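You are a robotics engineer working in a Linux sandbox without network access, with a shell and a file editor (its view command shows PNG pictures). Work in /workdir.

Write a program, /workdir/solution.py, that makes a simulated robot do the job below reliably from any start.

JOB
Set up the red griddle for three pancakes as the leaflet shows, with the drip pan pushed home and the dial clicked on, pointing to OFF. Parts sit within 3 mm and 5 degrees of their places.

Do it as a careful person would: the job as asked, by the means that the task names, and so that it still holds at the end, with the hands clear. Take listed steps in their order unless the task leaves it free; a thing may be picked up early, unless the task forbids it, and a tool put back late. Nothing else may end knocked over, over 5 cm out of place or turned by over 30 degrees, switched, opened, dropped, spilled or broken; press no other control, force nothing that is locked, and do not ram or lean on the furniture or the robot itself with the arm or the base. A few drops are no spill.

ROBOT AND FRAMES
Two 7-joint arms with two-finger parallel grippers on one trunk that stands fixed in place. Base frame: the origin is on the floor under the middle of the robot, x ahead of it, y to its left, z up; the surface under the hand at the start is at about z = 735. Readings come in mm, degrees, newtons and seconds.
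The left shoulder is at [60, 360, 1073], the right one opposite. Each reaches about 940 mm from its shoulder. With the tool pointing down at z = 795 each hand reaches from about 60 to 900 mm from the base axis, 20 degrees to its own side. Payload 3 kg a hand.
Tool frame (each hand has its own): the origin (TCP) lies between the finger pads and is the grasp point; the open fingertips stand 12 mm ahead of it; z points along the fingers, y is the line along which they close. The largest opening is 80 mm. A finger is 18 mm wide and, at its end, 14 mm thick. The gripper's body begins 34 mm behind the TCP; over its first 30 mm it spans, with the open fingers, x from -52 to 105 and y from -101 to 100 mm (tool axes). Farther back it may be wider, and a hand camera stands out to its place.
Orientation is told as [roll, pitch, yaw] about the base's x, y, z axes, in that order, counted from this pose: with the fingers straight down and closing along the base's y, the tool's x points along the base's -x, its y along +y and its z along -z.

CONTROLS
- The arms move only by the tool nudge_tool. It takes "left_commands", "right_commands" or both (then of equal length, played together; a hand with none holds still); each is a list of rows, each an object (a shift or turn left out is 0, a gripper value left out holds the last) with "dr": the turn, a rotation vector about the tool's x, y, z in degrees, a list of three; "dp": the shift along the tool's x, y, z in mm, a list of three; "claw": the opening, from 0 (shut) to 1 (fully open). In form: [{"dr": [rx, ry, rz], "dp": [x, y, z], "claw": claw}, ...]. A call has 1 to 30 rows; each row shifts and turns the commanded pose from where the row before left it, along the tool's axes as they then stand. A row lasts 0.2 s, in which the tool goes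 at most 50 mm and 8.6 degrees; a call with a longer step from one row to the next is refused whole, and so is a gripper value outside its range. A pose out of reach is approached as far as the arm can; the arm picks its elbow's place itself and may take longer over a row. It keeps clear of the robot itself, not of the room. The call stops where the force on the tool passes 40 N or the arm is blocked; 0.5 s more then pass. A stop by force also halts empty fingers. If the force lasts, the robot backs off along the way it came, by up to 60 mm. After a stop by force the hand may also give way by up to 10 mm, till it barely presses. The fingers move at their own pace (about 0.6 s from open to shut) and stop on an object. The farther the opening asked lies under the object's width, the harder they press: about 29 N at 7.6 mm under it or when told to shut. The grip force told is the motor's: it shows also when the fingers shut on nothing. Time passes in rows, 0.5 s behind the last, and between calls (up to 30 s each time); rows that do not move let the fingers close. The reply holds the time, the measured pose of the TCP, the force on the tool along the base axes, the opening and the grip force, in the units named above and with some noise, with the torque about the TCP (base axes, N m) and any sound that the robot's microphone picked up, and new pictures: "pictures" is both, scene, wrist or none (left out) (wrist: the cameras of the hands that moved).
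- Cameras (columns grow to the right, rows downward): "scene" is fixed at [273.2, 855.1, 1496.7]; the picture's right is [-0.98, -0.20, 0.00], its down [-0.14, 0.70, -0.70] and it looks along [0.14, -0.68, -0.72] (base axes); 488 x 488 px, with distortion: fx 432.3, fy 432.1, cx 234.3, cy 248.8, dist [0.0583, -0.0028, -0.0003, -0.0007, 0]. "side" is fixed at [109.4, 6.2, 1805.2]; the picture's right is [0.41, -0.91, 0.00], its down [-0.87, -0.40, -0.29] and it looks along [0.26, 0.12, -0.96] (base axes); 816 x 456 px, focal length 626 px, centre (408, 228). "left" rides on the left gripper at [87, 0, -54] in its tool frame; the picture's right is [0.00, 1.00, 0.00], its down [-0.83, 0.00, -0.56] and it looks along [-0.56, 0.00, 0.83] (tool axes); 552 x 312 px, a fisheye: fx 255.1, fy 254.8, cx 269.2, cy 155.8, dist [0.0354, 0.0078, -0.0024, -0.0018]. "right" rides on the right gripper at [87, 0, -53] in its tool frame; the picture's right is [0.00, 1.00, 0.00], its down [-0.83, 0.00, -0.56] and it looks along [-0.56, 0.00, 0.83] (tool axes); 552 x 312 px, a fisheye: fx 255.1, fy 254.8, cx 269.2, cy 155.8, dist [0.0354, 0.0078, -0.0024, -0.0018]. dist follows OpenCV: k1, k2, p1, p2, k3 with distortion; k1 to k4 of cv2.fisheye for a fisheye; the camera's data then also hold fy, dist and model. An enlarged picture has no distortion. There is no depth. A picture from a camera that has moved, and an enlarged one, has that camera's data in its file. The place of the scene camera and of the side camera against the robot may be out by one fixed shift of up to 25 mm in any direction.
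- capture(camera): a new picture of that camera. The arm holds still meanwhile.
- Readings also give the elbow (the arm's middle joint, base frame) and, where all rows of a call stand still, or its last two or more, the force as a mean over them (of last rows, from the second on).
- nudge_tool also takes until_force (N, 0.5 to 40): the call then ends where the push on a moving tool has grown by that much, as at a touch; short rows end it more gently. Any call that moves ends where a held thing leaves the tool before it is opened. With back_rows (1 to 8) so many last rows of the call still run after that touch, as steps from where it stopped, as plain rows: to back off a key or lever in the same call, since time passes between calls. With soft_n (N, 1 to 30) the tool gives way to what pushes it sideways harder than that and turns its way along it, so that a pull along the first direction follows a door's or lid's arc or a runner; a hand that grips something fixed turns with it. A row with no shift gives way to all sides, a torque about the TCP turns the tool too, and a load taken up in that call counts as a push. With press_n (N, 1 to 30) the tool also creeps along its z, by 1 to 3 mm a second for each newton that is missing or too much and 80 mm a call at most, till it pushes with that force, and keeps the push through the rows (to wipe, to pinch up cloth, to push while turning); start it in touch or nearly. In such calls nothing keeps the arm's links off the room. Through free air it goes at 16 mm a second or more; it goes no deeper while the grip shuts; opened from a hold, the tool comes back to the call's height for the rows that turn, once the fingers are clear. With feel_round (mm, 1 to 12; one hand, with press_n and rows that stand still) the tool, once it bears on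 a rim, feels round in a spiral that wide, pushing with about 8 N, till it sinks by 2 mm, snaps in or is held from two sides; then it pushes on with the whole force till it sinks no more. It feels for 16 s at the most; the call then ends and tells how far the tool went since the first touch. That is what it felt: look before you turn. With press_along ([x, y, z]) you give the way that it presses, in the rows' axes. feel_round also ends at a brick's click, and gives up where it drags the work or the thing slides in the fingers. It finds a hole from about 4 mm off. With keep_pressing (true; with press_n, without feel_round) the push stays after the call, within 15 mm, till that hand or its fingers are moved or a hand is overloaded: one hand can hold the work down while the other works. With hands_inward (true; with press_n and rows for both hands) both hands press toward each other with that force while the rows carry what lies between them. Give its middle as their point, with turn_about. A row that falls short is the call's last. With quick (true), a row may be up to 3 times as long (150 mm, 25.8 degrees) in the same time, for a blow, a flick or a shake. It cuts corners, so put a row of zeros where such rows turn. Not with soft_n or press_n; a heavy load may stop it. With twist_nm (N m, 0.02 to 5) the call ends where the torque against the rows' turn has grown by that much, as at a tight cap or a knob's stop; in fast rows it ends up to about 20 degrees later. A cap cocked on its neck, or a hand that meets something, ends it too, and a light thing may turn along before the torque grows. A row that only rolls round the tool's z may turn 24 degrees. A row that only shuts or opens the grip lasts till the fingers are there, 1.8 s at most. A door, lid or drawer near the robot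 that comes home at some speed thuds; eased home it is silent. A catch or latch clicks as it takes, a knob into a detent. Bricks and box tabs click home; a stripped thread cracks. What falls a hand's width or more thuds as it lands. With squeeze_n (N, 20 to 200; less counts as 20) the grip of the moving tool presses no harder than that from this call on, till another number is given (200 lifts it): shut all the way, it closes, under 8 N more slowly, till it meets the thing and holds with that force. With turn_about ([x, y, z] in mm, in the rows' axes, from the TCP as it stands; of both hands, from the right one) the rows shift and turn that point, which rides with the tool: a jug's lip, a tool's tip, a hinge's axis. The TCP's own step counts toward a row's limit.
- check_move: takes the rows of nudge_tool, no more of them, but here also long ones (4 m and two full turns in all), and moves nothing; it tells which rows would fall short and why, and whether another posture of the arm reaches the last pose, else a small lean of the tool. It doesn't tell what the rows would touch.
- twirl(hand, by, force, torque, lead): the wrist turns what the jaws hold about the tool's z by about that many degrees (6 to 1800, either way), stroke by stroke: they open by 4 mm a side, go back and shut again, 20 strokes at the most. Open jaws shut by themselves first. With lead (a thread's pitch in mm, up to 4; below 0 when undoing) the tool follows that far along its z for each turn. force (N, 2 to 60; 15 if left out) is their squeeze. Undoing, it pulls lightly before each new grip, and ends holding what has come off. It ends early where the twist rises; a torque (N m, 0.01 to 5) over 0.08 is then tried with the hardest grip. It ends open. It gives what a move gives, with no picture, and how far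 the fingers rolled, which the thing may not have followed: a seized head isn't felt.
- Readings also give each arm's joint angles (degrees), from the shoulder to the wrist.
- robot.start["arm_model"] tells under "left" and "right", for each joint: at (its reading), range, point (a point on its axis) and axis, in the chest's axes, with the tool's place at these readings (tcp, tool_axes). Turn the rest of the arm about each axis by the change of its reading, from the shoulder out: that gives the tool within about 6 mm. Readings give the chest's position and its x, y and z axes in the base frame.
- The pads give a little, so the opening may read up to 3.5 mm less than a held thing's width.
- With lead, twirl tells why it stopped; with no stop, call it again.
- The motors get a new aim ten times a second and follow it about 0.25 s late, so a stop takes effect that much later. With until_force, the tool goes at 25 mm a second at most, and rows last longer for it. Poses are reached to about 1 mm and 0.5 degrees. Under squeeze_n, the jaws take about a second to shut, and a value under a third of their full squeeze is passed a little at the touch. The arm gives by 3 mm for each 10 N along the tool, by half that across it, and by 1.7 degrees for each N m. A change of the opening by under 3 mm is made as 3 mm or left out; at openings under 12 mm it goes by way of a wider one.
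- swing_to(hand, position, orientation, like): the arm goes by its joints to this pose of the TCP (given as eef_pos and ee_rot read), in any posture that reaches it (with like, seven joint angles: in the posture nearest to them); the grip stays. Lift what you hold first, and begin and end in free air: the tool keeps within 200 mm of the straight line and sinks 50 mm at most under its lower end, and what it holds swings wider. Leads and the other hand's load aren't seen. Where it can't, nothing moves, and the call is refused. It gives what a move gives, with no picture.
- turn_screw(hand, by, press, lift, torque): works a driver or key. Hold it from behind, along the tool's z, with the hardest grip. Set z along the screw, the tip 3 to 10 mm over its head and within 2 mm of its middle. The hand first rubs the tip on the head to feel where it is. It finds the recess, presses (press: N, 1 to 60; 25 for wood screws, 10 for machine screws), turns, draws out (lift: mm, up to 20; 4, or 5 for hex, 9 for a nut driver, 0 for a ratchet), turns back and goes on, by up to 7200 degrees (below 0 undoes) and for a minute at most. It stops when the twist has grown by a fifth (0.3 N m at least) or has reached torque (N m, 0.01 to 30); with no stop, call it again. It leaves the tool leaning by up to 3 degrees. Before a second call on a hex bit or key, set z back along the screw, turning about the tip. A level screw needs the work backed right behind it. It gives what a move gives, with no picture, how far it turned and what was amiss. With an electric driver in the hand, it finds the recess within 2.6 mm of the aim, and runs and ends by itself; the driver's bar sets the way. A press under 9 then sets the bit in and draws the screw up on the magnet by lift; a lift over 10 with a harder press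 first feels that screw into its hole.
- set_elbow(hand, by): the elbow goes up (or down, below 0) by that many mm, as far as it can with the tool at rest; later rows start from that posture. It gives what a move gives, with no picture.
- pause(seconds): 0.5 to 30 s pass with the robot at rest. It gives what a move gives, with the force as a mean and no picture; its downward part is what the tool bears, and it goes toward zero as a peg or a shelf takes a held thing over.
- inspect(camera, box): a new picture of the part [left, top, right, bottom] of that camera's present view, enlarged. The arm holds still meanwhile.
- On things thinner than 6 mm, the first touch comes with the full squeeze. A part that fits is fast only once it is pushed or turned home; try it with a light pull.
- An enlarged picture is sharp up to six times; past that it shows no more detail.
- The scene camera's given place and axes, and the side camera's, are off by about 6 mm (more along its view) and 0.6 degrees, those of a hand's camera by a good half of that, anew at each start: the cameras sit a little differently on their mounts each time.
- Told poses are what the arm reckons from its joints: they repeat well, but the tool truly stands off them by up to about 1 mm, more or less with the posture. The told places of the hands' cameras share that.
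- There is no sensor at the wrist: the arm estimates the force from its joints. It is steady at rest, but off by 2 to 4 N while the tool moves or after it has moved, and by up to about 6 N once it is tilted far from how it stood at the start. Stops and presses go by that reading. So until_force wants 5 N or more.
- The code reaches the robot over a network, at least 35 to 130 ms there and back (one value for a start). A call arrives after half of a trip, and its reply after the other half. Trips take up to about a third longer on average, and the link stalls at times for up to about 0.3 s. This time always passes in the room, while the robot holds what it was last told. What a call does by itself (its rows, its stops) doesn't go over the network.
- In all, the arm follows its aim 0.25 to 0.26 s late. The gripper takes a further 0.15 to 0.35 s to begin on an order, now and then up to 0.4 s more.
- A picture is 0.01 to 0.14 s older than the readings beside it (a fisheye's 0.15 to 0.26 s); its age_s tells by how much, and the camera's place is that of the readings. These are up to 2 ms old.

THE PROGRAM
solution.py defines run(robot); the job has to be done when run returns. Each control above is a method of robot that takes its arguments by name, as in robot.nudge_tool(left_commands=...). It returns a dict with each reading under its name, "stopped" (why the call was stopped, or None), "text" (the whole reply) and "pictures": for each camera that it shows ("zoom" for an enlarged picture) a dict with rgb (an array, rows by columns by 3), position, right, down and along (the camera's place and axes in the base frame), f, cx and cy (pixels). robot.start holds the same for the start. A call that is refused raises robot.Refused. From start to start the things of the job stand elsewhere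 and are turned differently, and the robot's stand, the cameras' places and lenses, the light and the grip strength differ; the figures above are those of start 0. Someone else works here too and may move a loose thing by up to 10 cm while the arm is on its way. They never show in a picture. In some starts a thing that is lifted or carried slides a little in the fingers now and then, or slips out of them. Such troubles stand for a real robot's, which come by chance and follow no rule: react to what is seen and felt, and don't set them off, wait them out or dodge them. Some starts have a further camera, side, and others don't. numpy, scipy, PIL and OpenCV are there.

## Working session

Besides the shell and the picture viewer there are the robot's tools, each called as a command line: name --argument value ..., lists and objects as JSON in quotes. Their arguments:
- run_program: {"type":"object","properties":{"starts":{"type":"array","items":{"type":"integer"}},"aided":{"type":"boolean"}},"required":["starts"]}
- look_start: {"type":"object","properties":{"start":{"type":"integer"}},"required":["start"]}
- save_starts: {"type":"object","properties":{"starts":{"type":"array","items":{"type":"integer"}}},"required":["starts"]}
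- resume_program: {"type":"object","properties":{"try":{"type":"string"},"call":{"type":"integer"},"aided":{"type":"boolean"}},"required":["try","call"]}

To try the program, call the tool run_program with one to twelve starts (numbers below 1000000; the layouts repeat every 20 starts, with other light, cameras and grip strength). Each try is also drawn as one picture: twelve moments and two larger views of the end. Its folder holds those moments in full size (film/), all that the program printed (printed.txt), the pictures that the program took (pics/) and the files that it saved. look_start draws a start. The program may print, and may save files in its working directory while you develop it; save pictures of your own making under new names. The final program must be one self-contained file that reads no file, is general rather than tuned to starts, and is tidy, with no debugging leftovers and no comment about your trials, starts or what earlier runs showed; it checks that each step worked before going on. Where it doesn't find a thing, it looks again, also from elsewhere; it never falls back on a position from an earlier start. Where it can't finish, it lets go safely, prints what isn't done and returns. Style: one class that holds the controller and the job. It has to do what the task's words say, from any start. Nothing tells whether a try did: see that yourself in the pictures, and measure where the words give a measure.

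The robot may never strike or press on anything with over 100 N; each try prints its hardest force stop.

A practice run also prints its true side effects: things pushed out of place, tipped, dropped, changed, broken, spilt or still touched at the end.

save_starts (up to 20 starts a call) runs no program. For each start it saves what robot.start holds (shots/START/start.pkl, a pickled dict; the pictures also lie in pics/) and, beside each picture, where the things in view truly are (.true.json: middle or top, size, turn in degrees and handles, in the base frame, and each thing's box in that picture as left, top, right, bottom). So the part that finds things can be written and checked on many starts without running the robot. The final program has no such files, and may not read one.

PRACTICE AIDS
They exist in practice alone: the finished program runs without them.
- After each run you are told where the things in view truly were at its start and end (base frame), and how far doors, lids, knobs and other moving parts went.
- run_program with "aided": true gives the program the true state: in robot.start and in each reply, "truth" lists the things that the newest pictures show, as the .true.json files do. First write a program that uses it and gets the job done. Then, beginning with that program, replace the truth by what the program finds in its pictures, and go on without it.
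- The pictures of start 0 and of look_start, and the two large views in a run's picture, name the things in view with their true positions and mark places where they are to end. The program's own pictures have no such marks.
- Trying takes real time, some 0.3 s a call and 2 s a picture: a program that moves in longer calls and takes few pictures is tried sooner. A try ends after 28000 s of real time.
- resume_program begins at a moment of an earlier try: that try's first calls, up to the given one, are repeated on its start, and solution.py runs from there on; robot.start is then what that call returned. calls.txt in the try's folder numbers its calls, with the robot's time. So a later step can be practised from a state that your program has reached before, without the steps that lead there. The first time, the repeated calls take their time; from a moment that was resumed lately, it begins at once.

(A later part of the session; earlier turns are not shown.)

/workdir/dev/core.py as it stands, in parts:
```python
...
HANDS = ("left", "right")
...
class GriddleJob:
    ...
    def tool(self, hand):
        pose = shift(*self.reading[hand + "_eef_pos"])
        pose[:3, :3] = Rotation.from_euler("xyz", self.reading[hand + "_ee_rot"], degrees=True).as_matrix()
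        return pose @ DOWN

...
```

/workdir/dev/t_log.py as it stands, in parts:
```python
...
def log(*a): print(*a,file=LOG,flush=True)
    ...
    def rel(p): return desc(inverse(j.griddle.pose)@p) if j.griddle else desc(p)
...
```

```bash
cd /workdir && cat src/50_plan.py src/60_handle.py dev/t_log.py dev/build.py
```

```text
    # ------------------------------------------------------------------ planning

    def besides(self, part):
        return [item for item in self.things if item is not part]

    def clouds(self, part=None):
        return [carry(item.pose, SHAPES[item.kind].cloud) for item in self.besides(part)]

    def clearance(self, hand, pose, clouds):
        """The least gap, up to 30 mm, that the hand at a pose and what it holds leave to the things and the boards."""
        part = self.held[hand]
        solids = [(pose, gripper(self.width(hand) if part else OPENING))]
        if part:
            solids.append((pose @ part.in_hand, SHAPES[part.kind].bounds))
        cloud = np.vstack([np.zeros((1, 3)), *clouds])
        return min(min(gap(at, boxes, cloud), lowest(at, boxes).min() - TABLE - BOARD) for at, boxes in solids)

    def travel(self, hand, goal, opening=None):
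        """Goes up, across and down to a pose, no higher than it takes to clear everything."""
        start, part = self.tool(hand), self.held[hand]
        clouds = self.clouds(part)
        level = min(start[2, 3], goal[2, 3])
        if length((goal - start)[:2, 3]) > 15 or self.miss(hand, goal)[1] > 10:
            level = level if part else max(level, TABLE + 160)
            while level < TABLE + 380 and any(self.clearance(hand, pose, clouds) < (14 if part else 25) for pose in
                                              [raised(start, level)] + self.path(hand, raised(start, level), raised(goal, level), 20)):
                level += 10
        stops = [raised(start, level), raised(goal, level), goal]
        rows = self.rows(hand, stops[:1], 20 if part else 45) + self.rows(hand, stops[1:], 30 if part else 45, stops[0]) + [{}, {}]
        if opening is not None:
            rows[len(self.rows(hand, stops[:1], 45))]["claw"] = opening / OPENING
        self.nudge(hand, rows)
        if part:
            part.pose = self.tool(hand) @ part.in_hand
        return self.reached(hand, goal)

    def awkwardness(self, hand, pose, opening, clouds):
        """The cost of a pose of the hand, from the arm's strain, tight gaps, a turned wrist and reaching into the far
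        corners of the table, where other work stands. NEVER or more if it can't be taken."""
        strain = self.strain(hand, pose)
        if strain > 1:
            return NEVER * strain
        boxes = gripper(opening)
        gaps = np.array([gap(pose, boxes, cloud) for cloud in clouds] + [lowest(pose, boxes[:5]).min() - TABLE - BOARD])
        ends = carry(inverse(self.griddle.pose) @ pose, [(0, -100, -34), (0, 100, -34), (105, 0, -38)])
        return (5 * strain ** 2 + (np.maximum(14 - gaps, 0) ** 2).sum() / 50 + NEVER * (gaps.min() < 1)
                + abs(self.wrist_yaw(hand, pose)) / 300 + abs(self.bearing(hand, pose)) / 150 + max(0.0, (abs(ends[:, 0]) + ends[:, 1]).max() - 560) / 40)

    @staticmethod
    def spins(kind):
        return [turn(z=spin) for spin in range(0, 360, 360 if SHAPES[kind].yaw_step else 15)]

    def holds(self, part, pose):
        """The costs of holding a part at a pose, by hand, grip and spin."""
        clouds = [cloud for cloud in self.clouds(part) if length(cloud[:, :2] - pose[:2, 3]).min() < 200]
        return np.array([[[self.awkwardness(hand, pose @ spin @ way.pose, way.opening, clouds) + way.cost / 2
                           for spin in self.spins(part.kind)] for way in SHAPES[part.kind].grips] for hand in HANDS])

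    def free_spots(self, part):
        """Places on the bare table in front of the griddle where a part could be set down."""
        cloud = np.vstack(self.clouds(part))
        spots = [shift(x, -165) @ turn(z=yaw) for x in (0, 55, -55, 110, -110)
                 for yaw in ((0, 70, -70, 180) if SHAPES[part.kind].yaw_step else (0,))]
        room = [gap(self.griddle.pose @ spot, SHAPES[part.kind].bounds, cloud) for spot in spots]
        return [spot for spot, free in zip(spots, room) if free >= min(20, max(room))]

    def plan(self, part, place):
        """The cheapest hand and grip that take a part to its place, or else to a spot from which it can get there."""
        pick, put = self.holds(part, part.pose), self.holds(part, self.griddle.pose @ place).min(2, keepdims=True)
        options = [(pick + put, None)]
        if (pick + put).min() > pick.min() + put.min() + 3:
            for spot in self.free_spots(part):
                between = self.holds(part, self.griddle.pose @ spot).min(2, keepdims=True)
                options.append((pick + between + (between + put).min() + 3, spot))
        costs, spot = min(options, key=lambda option: option[0].min())
        hand, way, spin = np.unravel_index(costs.argmin(), costs.shape)
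        return SimpleNamespace(cost=costs.min(), part=part, hand=HANDS[hand], grip=SHAPES[part.kind].grips[way],
                               spin=self.spins(part.kind)[spin], spot=spot)

    def best_place(self, hand, places):
        """Of some places, spun as it suits, the one that is easiest for the part as it sits in the hand; and its cost."""
        part = self.held[hand]
        clouds = self.clouds(part)
        places = [place @ spin for place in places for spin in self.spins(part.kind)]
        costs = [self.awkwardness(hand, self.griddle.pose @ place @ inverse(part.in_hand), part.grip.opening, clouds) for place in places]
        return places[np.argmin(costs)], min(costs)

    # ------------------------------------------------------------------ handling

    def use(self, hand):
        self.park(HANDS[1 - HANDS.index(hand)])

    def holding(self, hand):
        """Whether the fingers are still as far apart as the part in them is wide."""
        return self.width(hand) > 1.0 and abs(self.width(hand) - self.held[hand].grip.width) < 5

    def carry_to(self, hand, *poses, **options):
        part = self.held[hand]
        self.move(hand, *(pose @ inverse(part.in_hand) for pose in poses), **options)
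        part.pose = self.tool(hand) @ part.in_hand

    def release(self, hand):
        """Opens the fingers and rises clear of the part."""
        part, self.held[hand] = self.held[hand], None
        self.set_opening(hand, part.grip.opening)
        self.move(hand, shift(z=55) @ self.tool(hand), step=20, rest=2)

    def take(self, plan):
        """Looks at a part on the way down to it and grips it; if it isn't there, looks for it instead."""
        hand, part, way = plan.hand, plan.part, plan.grip
        self.use(hand)
        for height, margin, doubt in ((130, 40, (2.5, 2.5, 2, 3, 3, 3)), (30, 10, (1.5, 1.5, 1.5, 2, 2, 2))):
            if not self.travel(hand, shift(z=height) @ part.pose @ plan.spin @ way.pose, way.opening):
                self.recover_arm(hand)
                return False
            if not self.confirm(part, self.look_at(hand, part, margin), doubt):
                self.look_for(hand, part)
                return False
        goal = part.pose @ plan.spin @ way.pose
        self.move(hand, shift(*carry(part.pose, 22 * UP) - part.pose[:3, 3]) @ goal, goal, step=5, until_force=8)
        self.held[hand], part.grip, part.in_hand = part, way, inverse(self.tool(hand)) @ part.pose
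        if self.miss(hand, goal)[0] < 4:
            self.set_opening(hand, 0)
            if self.holding(hand):
                return True
        self.release(hand)
        self.look_for(hand, part)
        return False

    def recover_arm(self, hand):
        """Backs an arm that was stopped or fell short away upward."""
        self.move(hand, shift(z=60) @ self.tool(hand), step=20)
        if not self.held[hand]:
            self.park(hand)

    def brace(self, hand):
        """Holds the griddle down with shut fingers, so that it doesn't slide away from the pan."""
        if self.bracing:
            return
        self.bracing = hand
        tip = self.griddle.pose @ BRACES[hand] @ shift(z=-12)
        if self.travel(hand, shift(z=30) @ tip, 0):
            self.move(hand, tip, step=4, until_force=6)
            self.nudge(hand, [{} for _ in range(10)], press_n=28, press_along=(-UP @ tip[:3, :3]).tolist(), keep_pressing=True)

    def unbrace(self):
        if self.bracing:
            self.move(self.bracing, shift(z=30) @ self.tool(self.bracing), step=10)
            self.park(self.bracing)
            self.bracing = None

    def offset(self, part, place):
        """How far a part is from a place: the shift in the griddle's axes, and the angle."""
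        error = inverse(place) @ inverse(self.griddle.pose) @ part.pose
        return place[:3, :3] @ error[:3, 3], length(rotvec(error)) if SHAPES[part.kind].yaw_step else lean(error)

    def is_at(self, part, place, slack=1.0):
        way, angle = self.offset(part, place)
        return length(way[:2]) < 2.2 * slack and abs(way[2]) < 2.5 * slack and angle < 3.5 * slack

    def line_up(self, hand, place):
        """Carries the held part to the start of its way in, measures it and its place, and corrects for both.
        Returns the place as it was measured, or None if something is amiss."""
        part = self.held[hand]
        way = WAYS[part.kind]
        if not self.travel(hand, self.griddle.pose @ shift(*way.route[0]) @ place @ inverse(part.in_hand)) or not self.holding(hand):
            return None
        if part.kind == "pan":
            self.brace(HANDS[1 - HANDS.index(hand)])
        close, wide = self.look_at(hand, part), self.picture(hand)
        if not self.measure_held(hand, close) or not self.measure_griddle(wide) or self.best_place(hand, [place])[1] >= NEVER:
            return None
        if way.base:
            place = self.play(way.base, place, [close, wide]) @ place
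        self.carry_to(hand, *(self.griddle.pose @ shift(*stop) @ place for stop in way.route), step=15, rest=2)
        return place if self.holding(hand) else None

    def push_in(self, hand, place):
        """Goes the last of the way by feel; tells whether the part got to its place."""
        part = self.held[hand]
        way = WAYS[part.kind]
        ahead = -way.route[-1] / length(way.route[-1])
        self.heard = ""
        self.carry_to(hand, self.griddle.pose @ shift(*ahead * way.past) @ place, step=2.5, rest=2, until_force=way.force)
        return self.holding(hand) and self.measure_held(hand, self.look_at(hand, part)) and self.is_at(part, place)

    def put(self, hand, place):
        """Sets the held part in its place and lets go; tells whether it was then seen there."""
        part = self.held[hand]
        spun = self.best_place(hand, [place])[0]
        for _ in range(3):
            seat = self.line_up(hand, spun)
            if seat is None:
                return False
            if self.push_in(hand, seat):
                self.release(hand)
                self.unbrace()
                return self.check(hand, part, seat)
            if not self.holding(hand):
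                return False
            self.carry_to(hand, self.griddle.pose @ shift(*WAYS[part.kind].route[-1]) @ seat, step=8)
        return False

    def check(self, hand, part, place):
        if not self.confirm(part, self.look_at(hand, part, 10), (1, 1, 1, 1.5, 1.5, 1.5)):
            self.look_for(hand, part)
            return False
        return self.is_at(part, place, 1.2)

    def put_aside(self, hand, spots):
        """Sets the held part down on the table, at the easiest of some spots."""
        part = self.held[hand]
        spot = self.griddle.pose @ self.best_place(hand, spots)[0]
        self.travel(hand, shift(z=25) @ spot @ inverse(part.in_hand))
        if self.holding(hand):
            self.measure_held(hand, self.look_at(hand, part))
            self.carry_to(hand, shift(z=14) @ spot, shift(z=-1) @ spot, step=3, until_force=6)
            self.release(hand)

    # ------------------------------------------------------------------ the job

    def install(self, kind, place):
        """Brings one part of a kind to its place, by way of the table if it has to change hands or grips."""
        for _ in range(10):
            loose = [item for item in self.things if item.kind == kind and item.place is None]
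            plan = min((self.plan(part, place) for part in loose), key=lambda plan: plan.cost, default=None)
            if plan is None or (plan.cost >= NEVER and self.missing(kind)):
                self.search_table(kind)
                continue
            if plan.cost >= NEVER:
                raise RuntimeError(f"no grip takes the {kind} to its place without a collision")
            hand, part = plan.hand, plan.part
            if not self.take(plan):
                continue
            if plan.spot is None and self.put(hand, place):
                part.pose, part.place = self.griddle.pose @ place, place
                return
            self.unbrace()
            if self.held[hand] and self.holding(hand):
                self.put_aside(hand, self.free_spots(part) if plan.spot is None else [plan.spot])
            if self.held[hand]:
                self.release(hand)
                self.look_for(hand, part)
        raise RuntimeError(f"the {kind} could not be put in its place")

    def run(self):
        steps = list(STEPS)
        try:
            self.survey()
            while steps:
                self.install(*steps[0])
                steps.pop(0)
            print("The griddle is set up.")
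        except (RuntimeError, self.robot.Refused) as trouble:
            print(f"Stopped: {trouble}. Not done: {', '.join(kind for kind, _ in steps)}.")
        for hand in HANDS:
            self.park(hand)
import pickle,time,traceback,functools
np.set_printoptions(precision=1,suppress=True,linewidth=220)
LOG=open('log.txt','w'); VIEWS=[]
def log(*a): print(*a,file=LOG,flush=True)
def desc(p): return f"({p[0,3]:.1f},{p[1,3]:.1f},{p[2,3]:.1f}) y{heading(p):.1f} t{rotvec(p@turn(z=-heading(p)))[:2]}"
def instrument(j):
    st={'calls':0,'rec':[]}
    def wrapm(name,after=None,before=None):
        f=getattr(j,name)
        def g(*a,**k):
            b=before(*a,**k) if before else None
            r=f(*a,**k)
            if after: after(r,b,*a,**k)
            return r
        setattr(j,name,g)
    def rel(p): return desc(inverse(j.griddle.pose)@p) if j.griddle else desc(p)
    def arm(h): r=j.reading; return f"w{j.width(h)} F{j.force(h)} J{np.round(r[h+'_joint angles']).astype(int).tolist()}"
    def merits(): m=' '.join(f'{x:.2f}' for x in st['rec']); st['rec']=[]; return '['+m+']'
    def on_call(r,b,c,**k):
        st['calls']+=1; h=[l for l in r['text'].splitlines() if l.startswith('heard')]
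        if r.get('stopped') or h: log(f"   ! call {st['calls']} t{r.get('t')} {c} stopped={str(r.get('stopped'))[:150].replace('the force on the tool changed by as much as was asked; the commanded pose now lies on the row','TOUCH')} {h}")
    wrapm('call',on_call)
    def on_pic(v,b,*a,**k):
        v.n=len(VIEWS); VIEWS.append(SimpleNamespace(**dict(vars(v),cache={},things=[(t.kind,t.pose.copy(),t.place) for t in j.things],held=j.held[v.hand] and j.held[v.hand].kind,me=j.mount_error[v.hand].copy(),call=st['calls'],truth=j.reading.get('truth'))))
    wrapm('picture',on_pic)
    wrapm('recognise',lambda r,b,*a,**k: st['rec'].append(r[1]))
    wrapm('solve_mount',lambda r,b,h,*a: log('mount',h,r is not None and desc(r),j.mount_error[h][:3,3],rotvec(j.mount_error[h])))
    def on_detect(r,b,*a):
        st['rec']=[]; log('  detect:',[(t.kind,rel(t.pose)) for t in j.things[b:]],'missing',{k:j.missing(k) for k in KIT if j.missing(k)})
    wrapm('detect',on_detect,lambda *a: len(j.things))
    wrapm('install',before=lambda k,p: log(f"== {k} {p[0,3]:.0f} call {st['calls']} t{j.reading['t']}"))
    wrapm('take',lambda r,b,p: log('  take ->',r,arm(p.hand)),lambda p: log(f"  plan call {st['calls']} {p.hand} cost {p.cost:.1f} at {rel(p.part.pose)} grip {[g is p.grip for g in SHAPES[p.part.kind].grips].index(True)} yaw {j.wrist_yaw(p.hand,p.part.pose@p.spin@p.grip.pose):.0f} spot {p.spot is not None and desc(p.spot)}"))
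    wrapm('confirm',lambda r,b,p,v,*a: log('   confirm',f'v{v.n}',r,merits(),'d',desc(inverse(b)@p.pose),f'z{p.pose[2,3]-TABLE:.1f} lean {lean(p.pose):.1f}'),lambda p,*a: p.pose.copy())
    wrapm('measure_held',lambda r,b,h,v: log('   held',f'v{v.n}',r,merits(),'d',desc(inverse(b)@j.held[h].in_hand)),lambda h,v: j.held[h].in_hand.copy())
    wrapm('measure_griddle',lambda r,b,v: log('   base',f'v{v.n}',r,merits(),'d',desc(inverse(b)@j.griddle.pose),f'z{j.griddle.pose[2,3]-TABLE:.1f}'),lambda *a: j.griddle.pose.copy())
    wrapm('play',lambda r,b,*a: log('   play',merits(),r[:2,3]))
    def off(p,pl): w,a=j.offset(p,pl); return f'off {w} {a:.1f}'
    wrapm('push_in',lambda r,b,h,pl: log('  push ->',r,off(j.held[h],pl),arm(h),f"yaw {j.wrist_yaw(h,j.tool(h)):.0f} strain {j.strain(h,j.tool(h)):.2f}"))
    wrapm('check',lambda r,b,h,p,pl: log('  check ->',r,off(p,pl)))
    wrapm('travel',lambda r,b,h,g,*a: r or log('   ! travel',h,'miss',np.round(j.miss(h,g),1),arm(h),f'strain {j.strain(h,g):.2f}'))
    wrapm('brace',lambda r,b,h: log('  brace',h,rel(j.tool(h)@shift(z=12)@DOWN),arm(h)))
    for n in ('look_for','search_table','put_aside','recover_arm'): wrapm(n,before=lambda *a,n=n: log('  >>',n,'call',st['calls']))
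def run(robot):
    j=GriddleJob(robot); instrument(j)
    try: j.run()
    except Exception: log(traceback.format_exc()); print('CRASH')
    log('end',j.reading['t'],desc(j.griddle.pose)); pickle.dump(VIEWS,open('views.pkl','wb'))
import glob,sys
s=''.join(open(f).read() for f in sorted(glob.glob('/workdir/src/*.py')))
open('/workdir/dev/core.py','w').write(s)
for t in sys.argv[1:]: s+='\n\n'+open(t).read()
open('/workdir/solution.py','w').write(s)
```

```bash
cd /workdir; ls runs/011_start1 runs/011_start1/film; cat runs/011_start1/printed.txt | head -50
```

```text
runs/011_start1:
calls.txt
film
film.png
log.txt
pics
printed.txt
solution.py
views.pkl

runs/011_start1/film:
00_0s.png
01_19s.png
02_39s.png
03_65s.png
04_94s.png
05_111s.png
06_136s.png
07_160s.png
08_193s.png
09_241s.png
10_286s.png
11_331s.png
Stopped: no grip takes the ring to its place without a collision. Not done: ring, collar, collar, collar, cover, cover, cover, pan, dial.
```

View /workdir/runs/011_start1/film.png

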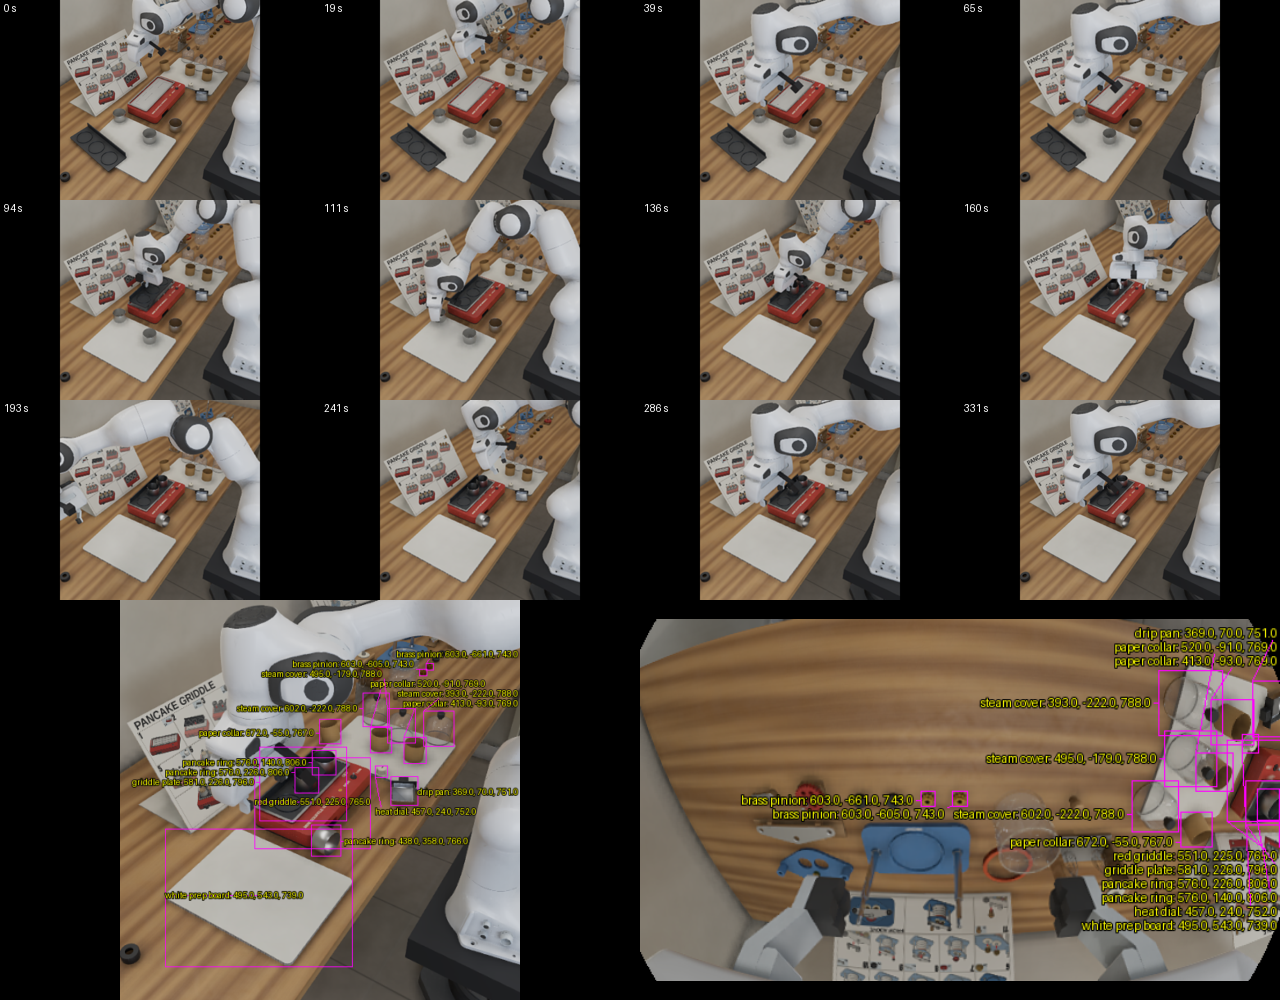

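```bash
cd /workdir && cat runs/011_start0/log.txt | sed -n '/== cover 86/,$p' | cut -c1-260; cat dev/vw.py; sed -n 90,104p runs/011_start1/calls.txt | cut -c1-300
```

```text
== cover 86 call 195 t326.9
  plan call 195 right cost 0.9 at (458.3,-70.7,6.3) y89.3 t[0.2 8.5] grip 0 yaw -0 spot False
   confirm v80 True [1.11] d (-2.1,0.9,-0.3) y-0.2 t[0.6 1.2] z5.9 lean 9.2
   confirm v81 True [1.14] d (2.6,0.8,0.5) y0.4 t[ 0.6 -2.2] z6.5 lean 9.7
  take -> True w21.1 F[ 0.2  1.9 -1.4] J[-24, 7, 33, 159, 24, 14, -14]
   ! call 202 t338.7 nudge_tool stopped=stopped in row 9 (right hand): the held thing left the tool; the commanded pose is now the measured one ['heard: thud']
   ! travel right miss [352.2   8.6] w0.0 F[ 0.6  1.5 -1.8] J[-24, -17, 40, 154, 30, 40, -9] strain 0.00
  >> look_for call 204
  detect: [('cover', '(467.7,-60.3,3.9) y89.3 t[3.9 2.9]')] missing {}
  plan call 210 right cost 1.1 at (467.7,-60.3,3.9) y89.3 t[3.9 2.9] grip 0 yaw 0 spot False
   confirm v85 True [1.09] d (-7.6,9.5,1.7) y-0.7 t[6.  5.2] z5.3 lean 9.1
   confirm v86 True [1.18] d (3.1,1.5,0.8) y0.4 t[ 0.9 -2.3] z6.3 lean 9.8
  take -> True w21.4 F[-0.4  0.5 -0.2] J[-25, 8, 34, 158, 23, 14, -13]
   held v87 True [0.90] d (-4.1,1.1,-0.1) y0.0 t[0.9 2.4]
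   base v88 True [1.06] d (-0.1,-0.3,0.1) y0.0 t[0. 0.] z-0.1
   ! call 221 t376.0 nudge_tool stopped=stopped in row 25 (right hand): TOUCH's line, as far along as  []
   held v89 True [1.00] d (-1.0,-0.1,0.9) y0.0 t[-0.2  0.3]
  push -> False off [1.  0.4 5.2] 0.2 w21.4 F[-0.5  2.5 -1.4] J[10, 39, 39, 103, -34, 49, 64] yaw 1 strain 0.00
   held v90 True [1.09] d (3.0,-1.2,-0.1) y0.0 t[-0.4 -1.7]
   base v91 True [1.07] d (0.1,0.1,0.1) y-0.0 t[0. 0.] z-0.0
   held v92 True [0.94] d (-2.2,0.5,-0.5) y0.0 t[0.3 1.5]
  push -> True off [-0.2 -1.   0.2] 1.2 w21.4 F[-1.1  2.8 -3. ] J[10, 39, 38, 103, -32, 48, 63] yaw 1 strain 0.00
   confirm v93 True [1.30 1.26] d (1.3,-0.2,-0.9) y-0.0 t[-0.3 -1.2] z50.5 lean 0.1
  check -> True off [-0.   0.3 -0.7] 0.1
== pan -70 call 232 t390.1
  plan call 232 right cost 2.3 at (222.6,-121.1,6.2) y-0.3 t[-2.9 -2.6] grip 0 yaw 0 spot False
   confirm v94 True [1.24 1.25] d (-0.6,0.9,1.1) y-0.3 t[2.9 2.7] z7.1 lean 0.1
   confirm v95 True [1.13 1.13] d (-0.1,0.1,0.5) y-0.0 t[ 0. -0.] z7.7 lean 0.1
  take -> True w25.6 F[ 1.   1.8 -1.4] J[11, 27, 27, 145, -50, 16, 84]
   ! call 241 t408.7 nudge_tool stopped=stopped in row 8 (left hand): TOUCH's line, as far along as th []
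  brace left (-150.6,40.7,51.8) y134.9 t[ -0.2 -45.3] w0.0 F[-5.   0.8 28.5] J[18, 31, -27, 128, 72, 63, -20]
   held v96 True [1.05] d (0.3,-1.5,0.3) y0.1 t[-0.6 -0.1]
   base v97 True [1.08] d (-1.4,-0.5,0.6) y0.3 t[0. 0.] z0.6
   held v98 True [0.81] d (0.3,-0.2,-0.0) y0.2 t[-0.4  0.1]
  push -> True off [ 0.1 -1.7 -1.2] 0.9 w25.6 F[-15.8  -0.1  -1.8] J[35, 57, 31, 87, -38, 47, 80] yaw 1 strain 0.00
   confirm v99 True [0.79 0.85] d (-0.4,2.7,1.6) y-0.5 t[0.9 0.2] z10.9 lean 0.0
  check -> True off [-0.3  1.   0.3] 0.4
== dial 100 call 253 t431.2
  plan call 253 right cost 2.8 at (319.0,-122.9,8.0) y53.2 t[ 0.8 -2.1] grip 19 yaw 54 spot False
   confirm v100 True [1.20 1.20] d (0.5,-0.1,1.1) y6.0 t[1.2 1.9] z9.7 lean 0.0
   confirm v101 True [1.29 1.29] d (-0.0,-0.7,-0.1) y0.5 t[0. 0.] z9.6 lean 0.0
  take -> True w27.2 F[-0.4  2.  -0.6] J[18, 22, 7, 158, -20, -9, -15]
   held v102 True [1.01] d (0.2,-0.6,-0.0) y-0.1 t[0.1 0. ]
   base v103 True [0.94] d (0.7,-0.5,-0.3) y-0.2 t[0. 0.] z0.3
   ! call 264 t449.4 nudge_tool stopped=stopped in row 13 (right hand): TOUCH's line, as far along as  ['heard: snap']
   held v104 True [1.18] d (-0.1,-0.7,0.4) y0.5 t[0.8 0.1]
  push -> True off [ 0.1 -1.3  1.7] 0.8 w27.5 F[-0.2  2.5 -2.8] J[40, 30, 8, 122, -30, 24, 73] yaw 1 strain 0.00
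   confirm v105 True [1.34 1.34] d (0.0,0.4,0.7) y0.0 t[-0.7  0.1] z50.2 lean 0.0
  check -> True off [ 0.1 -0.9  2.4] 0.4
end 457.1 (504.2,176.6,735.3) y-89.2 t[0. 0.]
import sys; sys.path.insert(0,'/workdir/dev')
from ol import *
def loadrun(r):
    f=glob.glob(f'/workdir/runs/{r}*/views.pkl')[0]; s=int(f.split('start')[1].split('/')[0].split('_')[0]); return job(s),pickle.load(open(f,'rb'))
def restore(j,v):
    j.mount_error[v.hand]=v.me; j.things=[thing(*t) for t in v.things]; j.griddle=j.things[0] if j.things else None
def overlay(j,v,size=None,kinds=None):
    restore(j,v); im=(255*(v.rgb[...,::-1]/255.)**0.7).astype(np.uint8).copy()
    for n,t in enumerate(j.things):
        if kinds and t.kind not in kinds: continue
        rows=j.edges(v,t.kind,t.pose,j.besides(t))
        if len(rows):
            for u in j.project(v,carry(t.pose,rows[:,:3]))[0]: cv2.circle(im,tuple(np.round(u*16).astype(int).tolist()),14,{'griddle':(255,255,0),'plate':(0,255,0),'ring':(255,0,255),'collar':(0,255,255)}.get(t.kind,(0,0,255)),-1,cv2.LINE_AA,4)
    im=im[::-1,::-1].copy()
    return cv2.resize(im,(size,size),interpolation=cv2.INTER_AREA) if size else im
if __name__=='__main__':
    j,V=loadrun(sys.argv[1]); I=list(map(int,sys.argv[2:])); n=len(I)
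    sheet([overlay(j,V[i],None if n<=4 else 400) for i in I],cols=min(n,2) if n<=4 else 3)
90 143.2 s inspect
91 147.2 s nudge_tool
92 147.2 s inspect
93 149.3 s nudge_tool
94 149.4 s inspect
95 151.5 s nudge_tool
96 153.0 s nudge_tool
97 154.8 s nudge_tool
98 156.3 s nudge_tool
99 157.9 s nudge_tool
100 160.5 s nudge_tool
101 160.6 s inspect
102 164.1 s nudge_tool
103 164.2 s inspect
104 167.8 s nudge_tool
```

```bash
cd /workdir && python3 - <<'E'
s=open('dev/t_log.py').read()
s=s.replace("""        if r.get('stopped') or h: log(""","""        if 'left the tool' in str(r.get('stopped')):
            for hh in HANDS:
                if j.held[hh]: log('   SLIP',j.held[hh].kind,'part at',rel(j.tool(hh)@j.held[hh].in_hand))
        if r.get('stopped') or h: log(""")
open('dev/t_log.py','w').write(s)
E
python3 dev/build.py dev/t_log.py
```

```text
(no output)
```

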